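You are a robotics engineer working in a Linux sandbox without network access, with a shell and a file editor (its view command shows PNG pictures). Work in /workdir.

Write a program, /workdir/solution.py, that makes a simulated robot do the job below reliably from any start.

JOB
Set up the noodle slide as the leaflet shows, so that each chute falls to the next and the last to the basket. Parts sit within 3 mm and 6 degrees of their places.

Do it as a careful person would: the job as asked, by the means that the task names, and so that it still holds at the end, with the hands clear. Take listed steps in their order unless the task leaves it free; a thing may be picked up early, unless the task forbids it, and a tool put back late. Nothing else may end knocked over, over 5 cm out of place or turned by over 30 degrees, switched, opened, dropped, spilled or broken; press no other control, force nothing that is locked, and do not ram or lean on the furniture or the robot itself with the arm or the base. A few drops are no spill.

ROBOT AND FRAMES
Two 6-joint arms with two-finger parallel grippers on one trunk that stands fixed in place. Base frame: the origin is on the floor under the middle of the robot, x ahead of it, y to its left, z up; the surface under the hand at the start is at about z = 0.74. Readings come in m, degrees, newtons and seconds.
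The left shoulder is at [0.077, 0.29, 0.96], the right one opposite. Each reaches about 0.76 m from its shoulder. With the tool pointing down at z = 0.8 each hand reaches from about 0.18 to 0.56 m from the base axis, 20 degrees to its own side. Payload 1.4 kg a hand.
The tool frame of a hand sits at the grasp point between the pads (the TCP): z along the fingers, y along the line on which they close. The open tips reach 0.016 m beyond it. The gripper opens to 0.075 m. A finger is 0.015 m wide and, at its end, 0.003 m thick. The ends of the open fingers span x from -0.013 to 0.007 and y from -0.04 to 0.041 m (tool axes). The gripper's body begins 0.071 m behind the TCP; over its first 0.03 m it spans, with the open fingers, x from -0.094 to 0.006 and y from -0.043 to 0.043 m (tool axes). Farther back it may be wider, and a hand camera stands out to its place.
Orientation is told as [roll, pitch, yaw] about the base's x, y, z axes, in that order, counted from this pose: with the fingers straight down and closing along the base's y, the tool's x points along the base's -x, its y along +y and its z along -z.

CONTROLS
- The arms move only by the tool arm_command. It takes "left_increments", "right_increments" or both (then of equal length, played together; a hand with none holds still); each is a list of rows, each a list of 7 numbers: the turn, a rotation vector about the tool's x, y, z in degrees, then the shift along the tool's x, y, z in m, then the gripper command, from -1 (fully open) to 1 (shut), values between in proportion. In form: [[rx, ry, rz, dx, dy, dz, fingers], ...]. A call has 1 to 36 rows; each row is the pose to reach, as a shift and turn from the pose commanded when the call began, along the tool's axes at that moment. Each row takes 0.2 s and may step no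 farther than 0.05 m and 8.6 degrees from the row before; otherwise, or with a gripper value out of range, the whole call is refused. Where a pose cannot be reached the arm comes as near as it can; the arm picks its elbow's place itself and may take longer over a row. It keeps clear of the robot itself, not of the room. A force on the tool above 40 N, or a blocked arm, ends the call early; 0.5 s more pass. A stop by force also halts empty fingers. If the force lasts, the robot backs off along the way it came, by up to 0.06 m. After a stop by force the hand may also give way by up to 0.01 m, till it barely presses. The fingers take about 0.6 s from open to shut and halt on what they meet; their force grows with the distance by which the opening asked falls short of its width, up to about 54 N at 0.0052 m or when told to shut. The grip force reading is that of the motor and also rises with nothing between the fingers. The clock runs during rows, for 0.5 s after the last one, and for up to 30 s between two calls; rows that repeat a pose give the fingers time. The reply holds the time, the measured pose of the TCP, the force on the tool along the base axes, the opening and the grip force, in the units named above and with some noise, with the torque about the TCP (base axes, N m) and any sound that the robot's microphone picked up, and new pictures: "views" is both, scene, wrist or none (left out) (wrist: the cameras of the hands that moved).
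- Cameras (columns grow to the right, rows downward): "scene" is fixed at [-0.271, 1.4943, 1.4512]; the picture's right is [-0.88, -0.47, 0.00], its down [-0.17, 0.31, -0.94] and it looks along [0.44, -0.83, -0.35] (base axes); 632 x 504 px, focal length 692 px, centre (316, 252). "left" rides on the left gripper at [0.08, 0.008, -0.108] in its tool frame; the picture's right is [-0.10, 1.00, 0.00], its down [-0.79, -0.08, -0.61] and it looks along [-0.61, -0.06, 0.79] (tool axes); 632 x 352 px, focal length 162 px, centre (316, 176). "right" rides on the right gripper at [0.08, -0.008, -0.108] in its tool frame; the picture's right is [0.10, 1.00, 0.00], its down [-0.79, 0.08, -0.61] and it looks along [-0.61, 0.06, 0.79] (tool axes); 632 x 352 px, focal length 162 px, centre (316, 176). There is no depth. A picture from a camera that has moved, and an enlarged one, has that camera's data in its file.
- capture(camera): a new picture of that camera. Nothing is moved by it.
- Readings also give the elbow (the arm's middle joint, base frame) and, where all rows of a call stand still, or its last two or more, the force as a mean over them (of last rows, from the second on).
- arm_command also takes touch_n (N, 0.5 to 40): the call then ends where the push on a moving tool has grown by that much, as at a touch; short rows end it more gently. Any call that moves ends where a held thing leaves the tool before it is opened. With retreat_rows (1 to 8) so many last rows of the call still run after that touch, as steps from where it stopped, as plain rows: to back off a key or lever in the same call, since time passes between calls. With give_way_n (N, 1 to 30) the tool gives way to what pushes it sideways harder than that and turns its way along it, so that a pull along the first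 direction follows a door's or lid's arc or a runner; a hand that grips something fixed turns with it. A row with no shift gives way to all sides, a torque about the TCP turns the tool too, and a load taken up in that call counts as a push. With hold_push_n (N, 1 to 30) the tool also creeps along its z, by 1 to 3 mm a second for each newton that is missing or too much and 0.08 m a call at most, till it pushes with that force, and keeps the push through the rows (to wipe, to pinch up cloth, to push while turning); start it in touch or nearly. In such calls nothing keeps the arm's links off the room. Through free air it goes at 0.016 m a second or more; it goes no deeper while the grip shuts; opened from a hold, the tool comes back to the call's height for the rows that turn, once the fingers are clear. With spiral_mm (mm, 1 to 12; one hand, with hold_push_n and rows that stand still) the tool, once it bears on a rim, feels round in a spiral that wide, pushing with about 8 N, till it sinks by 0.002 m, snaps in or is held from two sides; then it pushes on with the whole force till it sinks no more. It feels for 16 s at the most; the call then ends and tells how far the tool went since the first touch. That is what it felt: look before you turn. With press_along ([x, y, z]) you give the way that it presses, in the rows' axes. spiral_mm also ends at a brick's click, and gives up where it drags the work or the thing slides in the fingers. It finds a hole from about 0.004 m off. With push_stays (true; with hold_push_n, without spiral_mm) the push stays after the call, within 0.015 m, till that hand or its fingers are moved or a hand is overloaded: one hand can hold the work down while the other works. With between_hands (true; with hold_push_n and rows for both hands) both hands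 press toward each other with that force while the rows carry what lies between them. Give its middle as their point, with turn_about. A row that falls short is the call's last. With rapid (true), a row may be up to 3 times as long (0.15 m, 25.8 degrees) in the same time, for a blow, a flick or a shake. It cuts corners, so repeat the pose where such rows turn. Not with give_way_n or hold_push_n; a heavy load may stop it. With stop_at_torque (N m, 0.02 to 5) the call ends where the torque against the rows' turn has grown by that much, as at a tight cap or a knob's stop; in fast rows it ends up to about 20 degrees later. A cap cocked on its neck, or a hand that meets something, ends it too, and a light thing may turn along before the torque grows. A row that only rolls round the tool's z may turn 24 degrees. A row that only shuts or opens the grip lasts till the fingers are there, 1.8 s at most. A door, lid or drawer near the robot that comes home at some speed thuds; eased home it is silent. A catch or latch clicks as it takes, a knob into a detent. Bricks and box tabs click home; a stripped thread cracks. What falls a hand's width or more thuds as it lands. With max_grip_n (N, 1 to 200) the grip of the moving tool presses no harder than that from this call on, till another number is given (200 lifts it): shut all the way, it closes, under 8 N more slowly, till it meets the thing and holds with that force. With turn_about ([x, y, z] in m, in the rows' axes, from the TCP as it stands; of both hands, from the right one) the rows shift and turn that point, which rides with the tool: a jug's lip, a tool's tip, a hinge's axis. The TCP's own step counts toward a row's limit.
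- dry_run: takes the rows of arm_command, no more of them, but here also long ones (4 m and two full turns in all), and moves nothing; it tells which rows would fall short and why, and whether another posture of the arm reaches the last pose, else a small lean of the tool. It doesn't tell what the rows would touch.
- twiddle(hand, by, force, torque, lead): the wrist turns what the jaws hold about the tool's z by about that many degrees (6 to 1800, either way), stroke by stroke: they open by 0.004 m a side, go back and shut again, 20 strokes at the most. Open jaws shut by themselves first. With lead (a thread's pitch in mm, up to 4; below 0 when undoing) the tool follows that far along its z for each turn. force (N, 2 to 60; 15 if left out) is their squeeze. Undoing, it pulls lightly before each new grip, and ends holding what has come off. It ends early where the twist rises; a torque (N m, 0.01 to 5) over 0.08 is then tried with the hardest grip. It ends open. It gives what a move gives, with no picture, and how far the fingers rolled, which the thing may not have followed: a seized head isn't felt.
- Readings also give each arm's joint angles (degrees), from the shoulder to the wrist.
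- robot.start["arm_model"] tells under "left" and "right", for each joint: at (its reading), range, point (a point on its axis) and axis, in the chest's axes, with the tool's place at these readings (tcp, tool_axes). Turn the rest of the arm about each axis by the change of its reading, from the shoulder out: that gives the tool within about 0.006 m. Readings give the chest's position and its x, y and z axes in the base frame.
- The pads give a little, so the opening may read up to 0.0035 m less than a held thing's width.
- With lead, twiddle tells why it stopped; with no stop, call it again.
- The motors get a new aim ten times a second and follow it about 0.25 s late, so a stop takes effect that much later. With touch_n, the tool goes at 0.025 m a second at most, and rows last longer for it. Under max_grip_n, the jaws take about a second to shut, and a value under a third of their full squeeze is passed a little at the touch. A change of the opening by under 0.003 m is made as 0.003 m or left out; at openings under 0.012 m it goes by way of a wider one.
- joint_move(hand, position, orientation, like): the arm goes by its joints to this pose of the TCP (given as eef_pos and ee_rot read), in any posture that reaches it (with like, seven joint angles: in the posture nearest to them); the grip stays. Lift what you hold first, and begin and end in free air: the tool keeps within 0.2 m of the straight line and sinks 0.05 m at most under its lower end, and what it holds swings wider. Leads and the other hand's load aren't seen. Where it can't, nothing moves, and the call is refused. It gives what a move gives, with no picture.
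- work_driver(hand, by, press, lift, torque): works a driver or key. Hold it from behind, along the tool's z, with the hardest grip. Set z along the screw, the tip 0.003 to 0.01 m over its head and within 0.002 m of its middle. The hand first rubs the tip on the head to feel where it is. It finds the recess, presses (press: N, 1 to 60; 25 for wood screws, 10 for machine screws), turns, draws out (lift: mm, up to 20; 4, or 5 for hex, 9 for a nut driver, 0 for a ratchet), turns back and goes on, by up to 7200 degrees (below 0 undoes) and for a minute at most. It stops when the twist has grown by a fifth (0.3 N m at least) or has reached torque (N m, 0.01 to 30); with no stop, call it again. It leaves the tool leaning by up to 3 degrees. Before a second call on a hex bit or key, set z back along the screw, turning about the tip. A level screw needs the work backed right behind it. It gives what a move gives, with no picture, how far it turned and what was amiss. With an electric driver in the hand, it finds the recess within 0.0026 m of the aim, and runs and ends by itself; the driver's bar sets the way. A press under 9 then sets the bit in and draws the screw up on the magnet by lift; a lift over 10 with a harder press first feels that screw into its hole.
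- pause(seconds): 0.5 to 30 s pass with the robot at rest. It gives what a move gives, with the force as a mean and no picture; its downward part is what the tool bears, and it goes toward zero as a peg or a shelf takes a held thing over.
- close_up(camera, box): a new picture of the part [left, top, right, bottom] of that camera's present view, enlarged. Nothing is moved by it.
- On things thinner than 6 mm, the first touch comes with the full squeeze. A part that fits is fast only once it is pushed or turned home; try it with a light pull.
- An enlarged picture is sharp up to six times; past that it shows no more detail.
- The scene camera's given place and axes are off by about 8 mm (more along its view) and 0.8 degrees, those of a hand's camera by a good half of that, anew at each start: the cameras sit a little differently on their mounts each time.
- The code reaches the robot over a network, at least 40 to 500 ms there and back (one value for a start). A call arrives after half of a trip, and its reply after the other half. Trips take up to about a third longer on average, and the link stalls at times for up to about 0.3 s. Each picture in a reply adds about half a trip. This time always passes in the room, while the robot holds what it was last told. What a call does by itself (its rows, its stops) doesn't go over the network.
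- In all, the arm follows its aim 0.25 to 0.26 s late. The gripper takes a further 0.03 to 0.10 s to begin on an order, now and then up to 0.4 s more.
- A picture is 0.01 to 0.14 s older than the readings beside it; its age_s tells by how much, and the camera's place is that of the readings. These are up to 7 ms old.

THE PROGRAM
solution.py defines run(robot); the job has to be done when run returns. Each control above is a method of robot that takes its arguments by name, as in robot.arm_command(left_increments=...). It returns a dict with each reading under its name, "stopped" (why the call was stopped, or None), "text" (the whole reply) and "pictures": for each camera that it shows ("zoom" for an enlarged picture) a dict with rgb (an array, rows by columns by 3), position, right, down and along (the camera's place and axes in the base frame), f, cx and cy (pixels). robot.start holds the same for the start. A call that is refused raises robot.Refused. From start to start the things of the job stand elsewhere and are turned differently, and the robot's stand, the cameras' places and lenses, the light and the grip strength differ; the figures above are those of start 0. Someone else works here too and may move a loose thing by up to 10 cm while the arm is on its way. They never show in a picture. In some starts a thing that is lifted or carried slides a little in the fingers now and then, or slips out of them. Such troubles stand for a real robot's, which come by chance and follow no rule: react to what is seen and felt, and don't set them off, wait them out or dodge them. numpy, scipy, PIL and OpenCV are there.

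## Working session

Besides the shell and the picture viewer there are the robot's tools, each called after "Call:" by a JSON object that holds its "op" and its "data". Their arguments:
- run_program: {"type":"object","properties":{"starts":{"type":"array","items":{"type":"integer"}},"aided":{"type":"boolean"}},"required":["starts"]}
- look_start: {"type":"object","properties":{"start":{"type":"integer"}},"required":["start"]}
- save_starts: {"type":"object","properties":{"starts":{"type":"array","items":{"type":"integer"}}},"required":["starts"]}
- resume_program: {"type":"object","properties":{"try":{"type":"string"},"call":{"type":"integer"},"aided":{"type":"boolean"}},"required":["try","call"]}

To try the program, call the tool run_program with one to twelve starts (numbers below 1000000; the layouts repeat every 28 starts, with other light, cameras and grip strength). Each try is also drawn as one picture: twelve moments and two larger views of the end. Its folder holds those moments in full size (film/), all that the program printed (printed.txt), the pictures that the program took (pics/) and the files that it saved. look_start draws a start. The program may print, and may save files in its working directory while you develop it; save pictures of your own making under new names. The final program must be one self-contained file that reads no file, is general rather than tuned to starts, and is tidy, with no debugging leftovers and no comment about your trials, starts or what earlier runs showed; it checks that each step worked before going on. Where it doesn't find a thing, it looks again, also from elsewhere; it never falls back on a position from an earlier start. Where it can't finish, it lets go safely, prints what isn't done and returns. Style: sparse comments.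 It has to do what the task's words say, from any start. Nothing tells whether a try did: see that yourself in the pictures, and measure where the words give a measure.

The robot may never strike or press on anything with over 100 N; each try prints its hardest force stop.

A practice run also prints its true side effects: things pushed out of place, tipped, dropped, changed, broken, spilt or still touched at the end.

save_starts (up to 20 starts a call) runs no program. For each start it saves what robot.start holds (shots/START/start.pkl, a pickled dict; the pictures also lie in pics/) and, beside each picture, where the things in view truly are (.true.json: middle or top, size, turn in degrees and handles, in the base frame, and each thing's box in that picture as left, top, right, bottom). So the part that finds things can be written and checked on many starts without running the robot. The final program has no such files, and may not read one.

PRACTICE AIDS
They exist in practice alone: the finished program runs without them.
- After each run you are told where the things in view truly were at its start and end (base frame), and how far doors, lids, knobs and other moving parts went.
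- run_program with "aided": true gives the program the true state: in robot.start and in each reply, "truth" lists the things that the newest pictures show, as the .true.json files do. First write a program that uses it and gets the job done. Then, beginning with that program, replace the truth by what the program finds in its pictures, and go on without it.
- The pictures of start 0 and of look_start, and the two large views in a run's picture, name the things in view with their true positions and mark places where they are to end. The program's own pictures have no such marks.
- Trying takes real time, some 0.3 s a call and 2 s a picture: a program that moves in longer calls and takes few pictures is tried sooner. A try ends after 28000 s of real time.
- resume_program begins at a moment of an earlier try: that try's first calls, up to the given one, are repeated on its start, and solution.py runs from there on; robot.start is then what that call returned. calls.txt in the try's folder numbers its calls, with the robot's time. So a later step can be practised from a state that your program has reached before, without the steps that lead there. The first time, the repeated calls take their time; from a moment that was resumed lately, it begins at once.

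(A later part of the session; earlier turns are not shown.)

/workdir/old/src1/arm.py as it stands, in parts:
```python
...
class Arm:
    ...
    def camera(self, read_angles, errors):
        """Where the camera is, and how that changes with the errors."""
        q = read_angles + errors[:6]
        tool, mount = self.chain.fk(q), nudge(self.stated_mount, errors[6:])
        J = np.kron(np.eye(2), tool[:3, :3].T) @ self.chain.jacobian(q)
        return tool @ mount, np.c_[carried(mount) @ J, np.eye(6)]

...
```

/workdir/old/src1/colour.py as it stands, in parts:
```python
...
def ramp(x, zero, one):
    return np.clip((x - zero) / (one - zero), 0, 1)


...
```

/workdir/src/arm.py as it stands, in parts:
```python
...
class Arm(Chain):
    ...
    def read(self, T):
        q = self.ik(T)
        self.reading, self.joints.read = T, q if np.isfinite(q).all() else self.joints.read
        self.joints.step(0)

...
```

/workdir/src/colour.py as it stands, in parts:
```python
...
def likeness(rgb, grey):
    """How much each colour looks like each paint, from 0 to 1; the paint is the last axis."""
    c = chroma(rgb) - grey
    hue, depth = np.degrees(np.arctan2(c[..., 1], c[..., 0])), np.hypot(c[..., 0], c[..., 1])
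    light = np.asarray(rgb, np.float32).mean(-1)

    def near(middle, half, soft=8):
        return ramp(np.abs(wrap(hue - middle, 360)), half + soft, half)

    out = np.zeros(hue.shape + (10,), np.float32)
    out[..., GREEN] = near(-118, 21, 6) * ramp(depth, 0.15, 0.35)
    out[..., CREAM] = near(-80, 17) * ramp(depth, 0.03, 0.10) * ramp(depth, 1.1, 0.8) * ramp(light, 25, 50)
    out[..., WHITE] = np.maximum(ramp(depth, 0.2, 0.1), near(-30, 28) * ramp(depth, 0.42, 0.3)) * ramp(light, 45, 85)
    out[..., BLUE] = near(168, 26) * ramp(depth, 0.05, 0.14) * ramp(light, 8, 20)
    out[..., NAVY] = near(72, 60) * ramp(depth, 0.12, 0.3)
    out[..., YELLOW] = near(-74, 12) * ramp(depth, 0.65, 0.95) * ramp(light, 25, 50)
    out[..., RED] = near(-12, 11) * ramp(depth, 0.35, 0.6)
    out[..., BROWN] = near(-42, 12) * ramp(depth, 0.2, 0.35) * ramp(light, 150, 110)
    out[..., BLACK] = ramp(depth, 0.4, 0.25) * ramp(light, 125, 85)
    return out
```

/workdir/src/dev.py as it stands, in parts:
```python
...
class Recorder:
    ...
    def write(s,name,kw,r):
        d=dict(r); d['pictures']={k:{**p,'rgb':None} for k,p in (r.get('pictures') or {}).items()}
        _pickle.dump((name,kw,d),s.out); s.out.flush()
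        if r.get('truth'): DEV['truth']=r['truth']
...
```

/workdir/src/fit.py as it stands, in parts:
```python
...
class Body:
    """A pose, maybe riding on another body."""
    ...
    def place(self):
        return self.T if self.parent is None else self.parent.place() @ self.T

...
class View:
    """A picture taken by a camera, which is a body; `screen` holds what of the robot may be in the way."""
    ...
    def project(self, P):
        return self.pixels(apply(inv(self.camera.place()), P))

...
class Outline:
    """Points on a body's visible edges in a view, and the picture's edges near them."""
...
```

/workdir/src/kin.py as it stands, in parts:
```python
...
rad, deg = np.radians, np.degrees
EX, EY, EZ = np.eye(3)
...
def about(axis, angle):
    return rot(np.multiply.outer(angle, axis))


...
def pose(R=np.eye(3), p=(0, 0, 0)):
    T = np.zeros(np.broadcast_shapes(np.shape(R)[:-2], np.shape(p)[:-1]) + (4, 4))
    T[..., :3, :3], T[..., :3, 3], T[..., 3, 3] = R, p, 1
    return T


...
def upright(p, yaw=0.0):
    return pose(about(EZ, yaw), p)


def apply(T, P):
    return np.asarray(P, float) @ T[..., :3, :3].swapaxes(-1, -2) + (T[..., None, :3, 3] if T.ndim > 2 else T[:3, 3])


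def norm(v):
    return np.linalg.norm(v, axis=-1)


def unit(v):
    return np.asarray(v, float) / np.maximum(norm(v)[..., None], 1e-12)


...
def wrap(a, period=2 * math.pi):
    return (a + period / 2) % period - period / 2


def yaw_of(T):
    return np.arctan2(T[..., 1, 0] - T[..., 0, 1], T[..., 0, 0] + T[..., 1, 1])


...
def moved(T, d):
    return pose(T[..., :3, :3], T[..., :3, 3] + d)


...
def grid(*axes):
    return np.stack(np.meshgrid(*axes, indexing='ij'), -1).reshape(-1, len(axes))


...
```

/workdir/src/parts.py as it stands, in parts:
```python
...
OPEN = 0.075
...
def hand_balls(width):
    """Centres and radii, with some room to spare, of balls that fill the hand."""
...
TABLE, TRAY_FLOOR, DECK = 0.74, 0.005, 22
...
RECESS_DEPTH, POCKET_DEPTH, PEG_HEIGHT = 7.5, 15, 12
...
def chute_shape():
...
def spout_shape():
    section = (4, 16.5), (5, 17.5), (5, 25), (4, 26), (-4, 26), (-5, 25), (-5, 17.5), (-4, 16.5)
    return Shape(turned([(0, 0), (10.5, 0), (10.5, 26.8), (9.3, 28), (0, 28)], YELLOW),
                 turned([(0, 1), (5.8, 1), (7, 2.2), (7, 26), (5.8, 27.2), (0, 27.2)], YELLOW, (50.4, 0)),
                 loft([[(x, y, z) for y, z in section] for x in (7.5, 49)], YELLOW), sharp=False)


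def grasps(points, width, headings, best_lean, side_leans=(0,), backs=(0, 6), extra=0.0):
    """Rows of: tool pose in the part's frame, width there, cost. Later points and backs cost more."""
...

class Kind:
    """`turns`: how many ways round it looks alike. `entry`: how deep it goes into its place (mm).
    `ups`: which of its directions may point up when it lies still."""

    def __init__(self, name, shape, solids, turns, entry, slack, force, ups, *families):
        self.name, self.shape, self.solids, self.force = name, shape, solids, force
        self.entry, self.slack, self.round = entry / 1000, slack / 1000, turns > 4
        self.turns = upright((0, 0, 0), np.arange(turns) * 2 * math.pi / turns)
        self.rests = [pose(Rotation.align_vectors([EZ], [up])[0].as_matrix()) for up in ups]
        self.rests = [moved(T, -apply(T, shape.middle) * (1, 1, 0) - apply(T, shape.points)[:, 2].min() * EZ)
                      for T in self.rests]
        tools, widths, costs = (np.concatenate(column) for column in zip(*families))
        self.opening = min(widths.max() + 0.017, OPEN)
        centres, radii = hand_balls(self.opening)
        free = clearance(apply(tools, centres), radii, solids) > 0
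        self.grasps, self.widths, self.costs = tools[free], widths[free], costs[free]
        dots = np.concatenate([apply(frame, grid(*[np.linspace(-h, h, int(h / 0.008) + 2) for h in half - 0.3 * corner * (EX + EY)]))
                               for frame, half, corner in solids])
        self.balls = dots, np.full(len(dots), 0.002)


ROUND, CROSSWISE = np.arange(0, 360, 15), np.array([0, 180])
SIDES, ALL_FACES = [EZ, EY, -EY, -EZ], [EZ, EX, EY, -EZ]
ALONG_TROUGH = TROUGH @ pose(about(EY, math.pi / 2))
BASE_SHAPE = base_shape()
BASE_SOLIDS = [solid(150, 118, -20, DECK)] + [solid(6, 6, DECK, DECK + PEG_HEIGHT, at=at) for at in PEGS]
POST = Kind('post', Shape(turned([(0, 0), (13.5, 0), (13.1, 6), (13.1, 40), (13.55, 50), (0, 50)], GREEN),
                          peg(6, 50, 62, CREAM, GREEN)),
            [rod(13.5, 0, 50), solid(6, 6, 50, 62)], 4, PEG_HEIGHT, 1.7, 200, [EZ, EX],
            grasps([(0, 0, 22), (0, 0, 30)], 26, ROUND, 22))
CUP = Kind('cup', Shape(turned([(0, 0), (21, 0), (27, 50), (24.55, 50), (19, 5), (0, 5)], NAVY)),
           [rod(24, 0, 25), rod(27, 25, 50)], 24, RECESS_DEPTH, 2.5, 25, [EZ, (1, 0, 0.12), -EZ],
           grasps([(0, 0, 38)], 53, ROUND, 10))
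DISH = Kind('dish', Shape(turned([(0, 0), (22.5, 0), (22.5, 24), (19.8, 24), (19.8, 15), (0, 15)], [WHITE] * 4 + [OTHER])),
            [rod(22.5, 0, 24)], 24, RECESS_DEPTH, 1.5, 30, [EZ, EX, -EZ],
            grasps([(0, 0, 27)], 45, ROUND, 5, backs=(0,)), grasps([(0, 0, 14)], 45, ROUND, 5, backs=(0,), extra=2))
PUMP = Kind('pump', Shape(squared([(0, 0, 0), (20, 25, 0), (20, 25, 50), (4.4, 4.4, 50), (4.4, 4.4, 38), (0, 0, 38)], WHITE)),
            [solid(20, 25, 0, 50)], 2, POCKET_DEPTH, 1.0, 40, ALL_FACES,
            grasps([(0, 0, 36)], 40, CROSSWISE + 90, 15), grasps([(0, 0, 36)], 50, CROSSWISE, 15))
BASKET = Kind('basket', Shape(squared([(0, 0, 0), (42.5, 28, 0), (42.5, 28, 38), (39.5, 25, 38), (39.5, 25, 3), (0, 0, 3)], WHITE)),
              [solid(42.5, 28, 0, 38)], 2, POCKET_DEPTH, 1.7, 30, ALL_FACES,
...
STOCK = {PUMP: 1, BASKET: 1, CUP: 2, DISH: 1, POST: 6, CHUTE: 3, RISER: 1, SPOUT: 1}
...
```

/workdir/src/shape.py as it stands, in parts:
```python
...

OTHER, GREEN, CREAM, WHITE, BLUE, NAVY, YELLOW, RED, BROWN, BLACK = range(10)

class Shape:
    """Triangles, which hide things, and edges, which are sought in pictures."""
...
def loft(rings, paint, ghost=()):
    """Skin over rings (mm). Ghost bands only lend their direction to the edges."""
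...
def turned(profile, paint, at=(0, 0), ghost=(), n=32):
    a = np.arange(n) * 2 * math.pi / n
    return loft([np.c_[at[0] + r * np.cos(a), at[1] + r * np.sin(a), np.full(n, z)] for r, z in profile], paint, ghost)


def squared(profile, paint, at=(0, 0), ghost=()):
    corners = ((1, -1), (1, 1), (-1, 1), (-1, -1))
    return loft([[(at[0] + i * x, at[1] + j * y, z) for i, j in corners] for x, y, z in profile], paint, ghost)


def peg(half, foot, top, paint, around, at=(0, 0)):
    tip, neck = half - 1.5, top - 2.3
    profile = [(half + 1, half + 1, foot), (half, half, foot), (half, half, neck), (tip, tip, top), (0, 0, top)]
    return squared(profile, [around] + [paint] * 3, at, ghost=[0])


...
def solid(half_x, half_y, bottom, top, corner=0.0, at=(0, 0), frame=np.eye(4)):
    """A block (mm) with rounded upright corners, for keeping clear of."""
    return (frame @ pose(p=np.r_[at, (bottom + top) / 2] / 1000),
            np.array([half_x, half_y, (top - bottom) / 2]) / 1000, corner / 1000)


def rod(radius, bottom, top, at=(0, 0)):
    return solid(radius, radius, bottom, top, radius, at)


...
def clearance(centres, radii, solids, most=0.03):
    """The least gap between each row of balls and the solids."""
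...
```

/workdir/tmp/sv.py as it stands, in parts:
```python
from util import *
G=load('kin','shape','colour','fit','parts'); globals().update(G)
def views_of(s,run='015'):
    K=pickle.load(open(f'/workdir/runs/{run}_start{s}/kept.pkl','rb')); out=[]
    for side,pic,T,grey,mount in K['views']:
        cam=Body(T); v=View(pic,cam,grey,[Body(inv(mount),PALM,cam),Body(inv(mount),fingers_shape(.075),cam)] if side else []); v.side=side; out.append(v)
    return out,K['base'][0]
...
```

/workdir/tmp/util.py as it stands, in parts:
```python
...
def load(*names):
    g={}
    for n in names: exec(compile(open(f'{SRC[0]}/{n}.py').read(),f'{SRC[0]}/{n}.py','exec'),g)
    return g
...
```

View /workdir/tmp/a.png

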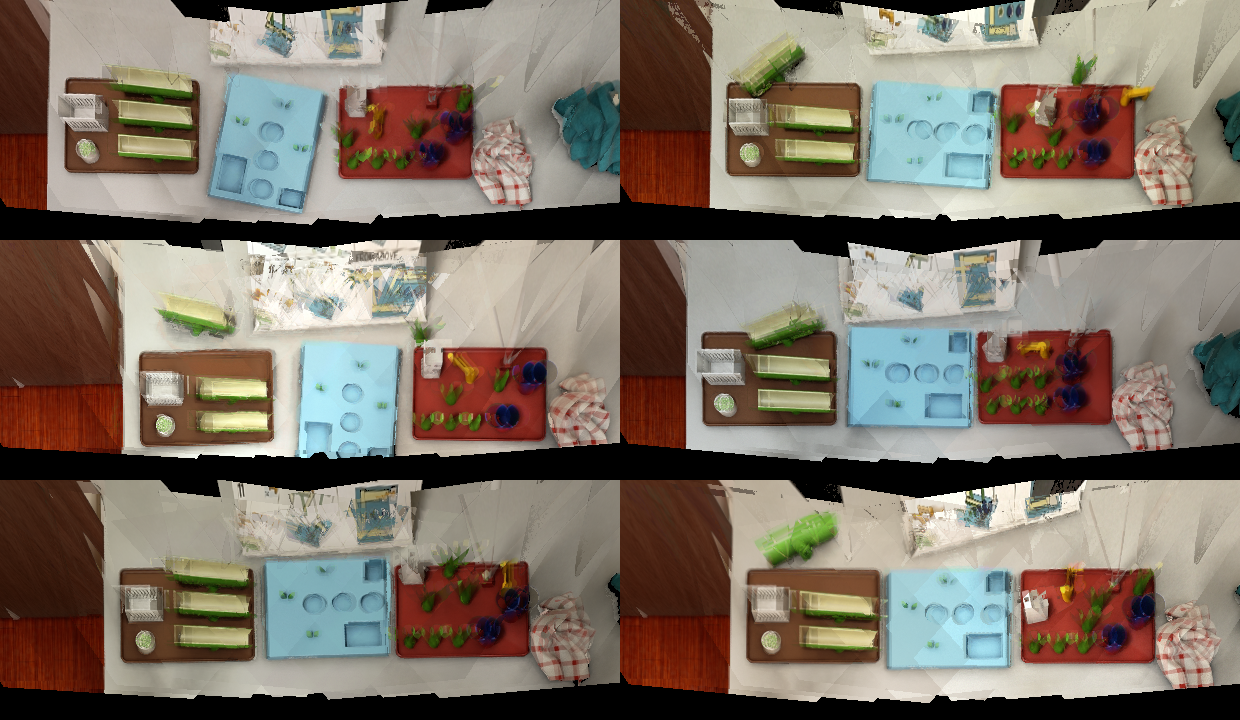

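```bash
cd /workdir && python3 - <<'E'
s=open('src/parts.py').read()
old=s[s.index('class Kind:'):s.index('ROUND, CROSSWISE')]
new='''class Kind:
    """`turns`: how many ways round it looks alike. `ups`: which of its directions may point up when it lies still."""

    def __init__(self, name, shape, solids, turns, ups=(EZ,), yaws=(0, 360)):
        self.name, self.shape, self.solids, self.yaws, self.round = name, shape, solids, rad(yaws), turns > 4
        self.turns = upright((0, 0, 0), np.arange(turns) * 2 * math.pi / turns)
        rests = [pose(Rotation.align_vectors([EZ], [up])[0].as_matrix()) for up in ups]
        self.rests = [moved(T, -apply(T, shape.middle) * (1, 1, 0) - apply(T, shape.points)[:, 2].min() * EZ) for T in rests]
        self.paints = sorted(set(shape.paint) - {OTHER})
        self.core = self.dots(0.6, 0.02)

    def dots(self, scale, gap):
        return np.concatenate([apply(frame, grid(*[np.linspace(-h, h, int(2 * h / gap) + 2)
                                                   for h in scale * (half - 0.3 * corner * (EX + EY))]))
                               for frame, half, corner in self.solids])

    def fitted(self, entry, slack, force, *families):
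        """`entry`: how deep it goes into its place; `slack`: how far off it may be as it enters (mm)."""
        self.entry, self.slack, self.force = entry / 1000, slack / 1000, force
        tools, widths, costs = (np.concatenate(column) for column in zip(*families))
        self.opening = min(widths.max() + 0.017, OPEN)
        centres, radii = hand_balls(self.opening)
        free = clearance(apply(tools, centres), radii, self.solids) > 0
        self.grasps, self.widths, self.costs, self.skin = tools[free], widths[free], costs[free], self.dots(1, 0.016)
        return self


def tray(name, paint):
    a = rad(np.arange(4)[:, None] * 90 + [0, 30, 60, 90]).ravel()
    centres, ways = np.repeat([(1, 1), (-1, 1), (-1, -1), (1, -1)], 4, 0) * (98, 148), np.c_[np.cos(a), np.sin(a)]
    rings = [np.c_[centres * (r > 0) + r * ways, np.full(16, z)] for r, z in ((0, 0), (14, 0), (17, 10), (15, 13), (10, 5), (0, 5))]
    rims = [solid(4, 165, 0, 13, at=(s * 111, 0)) for s in (1, -1)] + [solid(115, 4, 0, 13, at=(0, s * 161)) for s in (1, -1)]
    return Kind(name, Shape(loft(rings, paint), sharp=False), [solid(115, 165, 0, 5)] + rims, 1, yaws=(-25, 25))


def leaflet():
    slant = pose(about(EY, rad(LEAFLET_LEAN)))
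    rings = [1000 * apply(slant, np.array([(x, -y, z), (x, y, z), (-x, y, z), (-x, -y, z)]) / 1000)
             for x, y, z in ((0, 0, 0), (1, 210, 0), (1, 210, 297), (0, 0, 297))]
    return Kind('leaflet', Shape(loft(rings, WHITE)), [solid(8, 212, 0, 300, at=(4, 0), frame=slant)], 1, yaws=(-30, 30))


'''
s=s.replace(old,new)
old=s[s.index("POST = Kind("):s.index('STOCK =')]
new='''LEAFLET_LEAN = 28
FIXTURES = tray('red tray', RED), tray('brown tray', BROWN), leaflet()
POST = Kind('post', Shape(turned([(0, 0), (13.5, 0), (13.1, 6), (13.1, 40), (13.55, 50), (0, 50)], GREEN),
                          peg(6, 50, 62, CREAM, GREEN)), [rod(13.5, 0, 50), solid(6, 6, 50, 62)], 4, [EZ, EX]
            ).fitted(PEG_HEIGHT, 1.7, 200, grasps([(0, 0, 22), (0, 0, 30)], 26, ROUND, 22))
CUP = Kind('cup', Shape(turned([(0, 0), (21, 0), (27, 50), (24.55, 50), (19, 5), (0, 5)], NAVY)),
           [rod(24, 0, 25), rod(27, 25, 50)], 24, [EZ, (1, 0, 0.12), -EZ]
           ).fitted(RECESS_DEPTH, 2.5, 25, grasps([(0, 0, 38)], 53, ROUND, 10))
DISH = Kind('dish', Shape(turned([(0, 0), (22.5, 0), (22.5, 24), (19.8, 24), (19.8, 15), (0, 15)], [WHITE] * 4 + [OTHER])),
            [rod(22.5, 0, 24)], 24, [EZ, EX, -EZ]
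            ).fitted(RECESS_DEPTH, 1.5, 30, grasps([(0, 0, 27)], 45, ROUND, 5, backs=[0]),
                     grasps([(0, 0, 14)], 45, ROUND, 5, backs=[0], extra=2))
PUMP = Kind('pump', Shape(squared([(0, 0, 0), (20, 25, 0), (20, 25, 50), (4.4, 4.4, 50), (4.4, 4.4, 38), (0, 0, 38)], WHITE)),
            [solid(20, 25, 0, 50)], 2, ALL_FACES
            ).fitted(POCKET_DEPTH, 1.0, 40, grasps([(0, 0, 36)], 40, CROSSWISE + 90, 15), grasps([(0, 0, 36)], 50, CROSSWISE, 15))
BASKET = Kind('basket', Shape(squared([(0, 0, 0), (42.5, 28, 0), (42.5, 28, 38), (39.5, 25, 38), (39.5, 25, 3), (0, 0, 3)], WHITE)),
              [solid(42.5, 28, 0, 38)], 2, ALL_FACES
              ).fitted(POCKET_DEPTH, 1.7, 30, grasps([(0, 0, 36), (15, 0, 36), (-15, 0, 36)], 56, CROSSWISE, 10, backs=[0]))
CHUTE = Kind('chute', chute_shape(), [rod(13.5, 0, 18), solid(8, 19.5, -85, 85, at=(-1.4, 0), frame=ALONG_TROUGH),
                                      solid(14.4, 18.3, -85, 85, 14, (5, 0), ALONG_TROUGH)], 1, [EZ, EY, -EY, (-0.084, 0, -1)]
             ).fitted(PEG_HEIGHT, 1.7, 40, grasps([(0, 0, 36), (20, 0, 34.5), (-20, 0, 37.5)], 38, CROSSWISE, 10, range(-40, 41, 10)))
RISER = Kind('riser', Shape(turned([(0, 12), (7.5, 12), (7.5, 193), (0, 193)], WHITE), peg(4.2, 193, 205, WHITE, WHITE),
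                            squared([(0, 0, 0), (2.7, 2.7, 0), (4.2, 4.2, 2.3), (4.2, 4.2, 12)], WHITE)),
             [rod(7.5, 0, 205)], 4, [EZ, EX]
             ).fitted(PEG_HEIGHT, 1.6, 200, grasps([(0, 0, z) for z in (70, 95, 120, 145, 170)], 15, ROUND, 50, backs=(0, 11)))
SPOUT = Kind('spout', spout_shape(), [rod(10.5, 0, 28), rod(7, 1, 27, (50.4, 0)), solid(25, 5, 16.5, 26, at=(25, 0))], 1, SIDES
             ).fitted(PEG_HEIGHT, 1.6, 200, grasps([(0, 0, 20)], 21, ROUND, 20, backs=(0, 7)))
'''
s=s.replace(old,new)
open('src/parts.py','w').write(s)
E
cat > src/seek.py <<'E'


# ------------------------------------------------------------- finding things

def sharpness(difference, level):
    contrast = norm(difference) / (6 + 0.07 * level)
    return contrast ** 2 / (1 + contrast ** 2)


class Survey:
    """Several views laid over each other on level planes: where edges and paints agree, something stands."""
    CELL, LAYER, BINS, TOP = 0.0025, 0.006, 8, 0.07

    def __init__(self, views, low, high):
        self.views, self.layers = views, {}
        self.cells = np.stack(np.meshgrid(*[np.arange(a, b, self.CELL) for a, b in zip(low, high)], indexing='ij'), -1)
        self.size = self.cells.shape[:2]
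        self.likeness, self.clear = [likeness(v.smooth, v.grey) for v in views], []
        for view in views:
            clear = np.ones(view.rgb.shape[:2], np.float32)
            for body in view.screen:
                for triangle in view.project(apply(body.place(), body.shape.tris)):
                    cv2.fillConvexPoly(clear, triangle.astype(np.int32), 0)
            self.clear.append(cv2.erode(clear, np.ones((9, 9)), borderValue=0))

    def sights(self, z):
        """For each view: the block of cells it shows at this height, their pixels, and how much it counts there."""
        points = np.dstack([self.cells, np.full(self.size, z)])
        for k, view in enumerate(self.views):
            pixels, eye = view.project(points).astype(np.float32), view.camera.place()[:3, 3]
            weight = cv2.remap(self.clear[k], pixels, None, cv2.INTER_NEAREST) * ramp(norm(points - eye), 0.75, 0.3)
            for block in ndimage.find_objects((weight > 0).astype(int)):
                yield k, block, points[block], np.ascontiguousarray(pixels[block]), weight[block].astype(np.float32)

    def layer(self, n):
        """Maps of edges in each direction, then of each paint; from 0 to 255."""
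        if n not in self.layers:
            total, count = np.zeros(self.size + (self.BINS + PAINTS,), np.float32), np.full(self.size, 0.02, np.float32)
            turn = np.arange(self.BINS) * math.pi / self.BINS
            for k, block, _, pixels, weight in self.sights(TABLE + n * self.LAYER):
                rgb = cv2.remap(self.views[k].smooth, pixels, None, cv2.INTER_LINEAR, borderMode=cv2.BORDER_REPLICATE)
                gx, gy = (cv2.Sobel(rgb, -1, *order, scale=0.25) for order in ((0, 1), (1, 0)))
                way = np.arctan2(2 * (gx * gy).sum(2), (gx * gx - gy * gy).sum(2)) / 2
                edges = sharpness(np.hypot(gx, gy), rgb.mean(2))[..., None] * np.cos(way[..., None] - turn, dtype=np.float32) ** 12
                paints = self.likeness[k][tuple(np.clip(pixels + 0.5, 0, self.views[k].size - 1).astype(int).T[::-1])]
                total[block] += weight[..., None] * np.dstack([cv2.dilate(edges, np.ones((3, 3))), paints.swapaxes(0, 1)])
                count[block] += weight
            self.layers[n] = np.ascontiguousarray(np.moveaxis(255 * total / count[..., None], 2, 0), np.uint8)
        return self.layers[n]

    def gather(self, points, channels, level):
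        """The mean of the maps at these offsets from every cell."""
        total, (w, h) = np.zeros(self.size, np.uint16), self.size
        for (i, j), z, channel in zip(np.round(points[:, :2] / self.CELL).astype(int), points[:, 2], channels):
            if abs(i) < w and abs(j) < h:
                maps = self.layer(round((level + z - TABLE) / self.LAYER))[:, max(i, 0):w + min(i, 0), max(j, 0):h + min(j, 0)]
                total[max(-i, 0):w + min(-i, 0), max(-j, 0):h + min(-j, 0)] += maps[channel].max(0)
        return total / np.float32(255 * len(points))

    def scores(self, kind, rest, level):
        """How well the thing's outline from above and its paint suit each cell, for some yaws."""
        above = View(dict(rgb=np.zeros((400, 400, 3)), f=2000, cx=200, cy=200), Body(pose(np.diag([1, -1, -1]), 3 * EZ)), None)
        body = Body(rest, kind.shape)
        outline = Outline(above, body, [body], 3)
        rim, core = apply(rest, outline.P), apply(rest, kind.core)
        some = np.flatnonzero(outline.rim & (rim[:, 2] < self.TOP))
        some, core = some[::len(some) // 80 + 1], core[core[:, 2] < self.TOP]
        rim, core, ways = rim[some], core[::len(core) // 40 + 1], np.arctan2(-outline.normal[some, 1], outline.normal[some, 0])
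        span = np.diff(kind.yaws)[0] / (len(kind.turns) if abs(rest[2, 2]) > 0.99 else 1)
        yaws = kind.yaws[0] + np.linspace(0, span, int(span * norm(rim[:, :2]).max() / 0.006) + 2)[:-1]
        paints = [[self.BINS + p for p in kind.paints]] * len(core)
        for yaw in yaws:
            bins = np.round((ways + yaw) * self.BINS / math.pi).astype(int)[:, None] % self.BINS
            R = about(EZ, yaw)
            yield yaw, self.gather(rim @ R.T, bins, level) * self.gather(core @ R.T, paints, level)

    def poles(self, radius, level):
        """How much each cell looks like the foot of a white pole."""
        total, count = np.zeros(self.size, np.float32), np.full(self.size, 0.3, np.float32)
        for z in np.arange(0.03, 0.18, 0.025):
            for k, block, points, _, weight in self.sights(level + z):
                view = self.views[k]
                across = unit(np.cross(points - view.camera.place()[:3, 3], EZ))
                a, b, c, d = (cv2.remap(view.smooth, view.project(points + r * across).astype(np.float32), None, cv2.INTER_LINEAR)
                              for r in (-radius - 0.002, -radius + 0.002, radius - 0.002, radius + 0.002))
                pole = np.sqrt(sharpness(a - b, b.mean(2)) * sharpness(d - c, c.mean(2))) * likeness((b + c) / 2, view.grey)[..., WHITE]
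                total[block] += weight * cv2.dilate(pole, np.ones((3, 3)))
                count[block] += weight
        yield 0.0, total / count

    def guesses(self, kind, rest, level, most):
        """The likeliest places, each with a score and its likeliest poses."""
        standing = kind is RISER and rest[2, 2] > 0.9
        yaws, scores = zip(*(self.poles(kind.shape.high[0], level) if standing else self.scores(kind, rest, level)))
        scores = ndimage.gaussian_filter(np.array(scores), (0, 0.7, 0.7))
        best = scores.max(0)
        peaks = np.argwhere((best == ndimage.maximum_filter(best, 9)) & (best > 0.1))
        for i, j in peaks[np.argsort(-best[tuple(peaks.T)])[:most]]:
            near = scores[:, max(i - 4, 0):i + 5, max(j - 4, 0):j + 5]
            by_yaw = near.max((1, 2))
            tops = np.flatnonzero((by_yaw == ndimage.maximum_filter(by_yaw, 5, mode='wrap')) & (by_yaw > 0.7 * best[i, j]))
            tops = tops[np.argsort(-by_yaw[tops])[:2]]
            cells = [np.unravel_index(near[k].argmax(), near.shape[1:]) + np.maximum((i - 4, j - 4), 0) for k in tops]
            yield best[i, j], [upright((*self.cells[tuple(c)], level), yaws[k]) @ rest for k, c in zip(tops, cells)]
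E
sed -i 's/^OTHER, GREEN, CREAM, WHITE, BLUE, NAVY, YELLOW, RED, BROWN, BLACK = range(10)/PAINTS = 10\nOTHER, GREEN, CREAM, WHITE, BLUE, NAVY, YELLOW, RED, BROWN, BLACK = range(PAINTS)/' src/shape.py; sed -i 's/hue.shape + (10,)/hue.shape + (PAINTS,)/' src/colour.py
cd tmp; sed -i "s/'fit','parts')/'fit','parts','seek')/" sv.py; cat > sk.py <<'E'
from sv import *
import time
NAMES={'post':'post piece','cup':'dipping cup','dish':'spring onion dish','pump':'water pump','basket':'noodle basket','chute':'bamboo chute','riser':'riser pipe'}
def truth(s):
    things={}
    for c in ['scene','left','right']:
        for t in json.load(open(f'/workdir/shots/{s}/pics/000_{c}.true.json'))['things']: things[(t['name'],tuple(t['centre']))]=t
    return list(things.values())
if __name__=='__main__':
  for s in map(int,sys.argv[1:]):
    vs,B=views_of(s); t0=time.time(); S=Survey(vs[:8],(0.22,-0.75),(0.85,0.8)); tr=truth(s)
    for kind in (*FIXTURES,*STOCK):
        n=STOCK.get(kind,1); out=[]
        for rest in kind.rests[:3 if kind is CHUTE and s==13 else 1]:
          for sc,Ts in S.guesses(kind,rest,TABLE+0.0025,n+2):
            c=apply(Ts[0],kind.shape.middle); ts=[t for t in tr if t['name']==NAMES.get(kind.name)]
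            if ts:
                t=min(ts,key=lambda t:norm(c[:2]-t['centre'][:2])); d=1000*norm(c[:2]-t['centre'][:2])
                out.append('%.2f:%s'%(sc,'%.0f/%s'%(d,','.join('%.0f'%wrap(deg(yaw_of(T))-t['yaw'],360/len(kind.turns)) for T in Ts)) if d<20 else 'X'))
            else: out.append('%.2f:(%.0f %.0f %.0f)'%(sc,*1000*Ts[0][:2,3],deg(yaw_of(Ts[0]))))
        print(s,kind.name,'%.1fs'%(time.time()-t0),*out)
E
python3 sk.py 13 7
```

```text
13 red tray 1.2s 0.54:(505 -368 1) 0.30:(505 -288 1) 0.29:(505 -418 1)
13 brown tray 1.3s 0.47:(505 317 1) 0.30:(503 362 -1) 0.25:(503 400 1)
13 leaflet 4.2s 0.61:(625 -314 -1) 0.61:(625 -333 1) 0.60:(625 -217 -1)
13 pump 4.7s 0.72:12/-2,-87 0.69:X 0.66:X
13 basket 4.8s 0.81:10/3,-90 0.67:X 0.67:X
13 cup 5.2s 0.92:11/-8 0.91:12/-8 0.31:X
13 dish 5.2s 0.67:X 0.64:X 0.61:X
13 post 5.2s 0.75:11/8 0.73:10/0 0.72:10/0 0.72:9/-7 0.72:10/0 0.71:11/4 0.49:X 0.47:X
13 chute 6.6s 0.81:7/0,172 0.77:8/0,172 0.63:X 0.57:X 0.45:X 0.79:6/172 0.79:7/172,-8 0.69:17/171,-12 0.51:10/-9 0.35:X 0.80:5/3,-171 0.79:6/3,-171 0.73:20/3,177 0.56:X 0.53:13/-179
13 riser 7.8s 0.88:X 0.87:X 0.87:X
13 spout 8.4s 0.67:(559 -313 -10)
7 red tray 1.2s 0.59:(460 -398 -1) 0.41:(463 -360 1) 0.36:(463 -455 -1)
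7 brown tray 1.3s 0.49:(455 285 3) 0.38:(450 342 4) 0.26:(445 442 3)
7 leaflet 4.2s 0.59:(583 -349 -1) 0.57:(580 -449 -1) 0.57:(580 -469 -1)
7 pump 4.6s 0.85:10/-3,-88 0.69:X 0.69:X
7 basket 4.8s 0.87:X 0.64:X 0.64:X
7 cup 5.2s 0.92:11/2 0.91:14/-2
7 dish 5.2s 0.64:X 0.63:X 0.62:X
7 post 5.2s 0.79:10/2 0.78:9/2 0.78:9/2 0.77:11/2 0.76:13/6 0.52:12/13 0.45:X 0.44:X
7 chute 5.7s 0.82:14/0,176 0.71:17/0,176 0.45:X 0.37:X 0.29:X
7 riser 7.0s 0.88:X 0.87:X 0.87:X
7 spout 7.5s 0.78:(505 -373 40) 0.17:(505 -376 -150)
```

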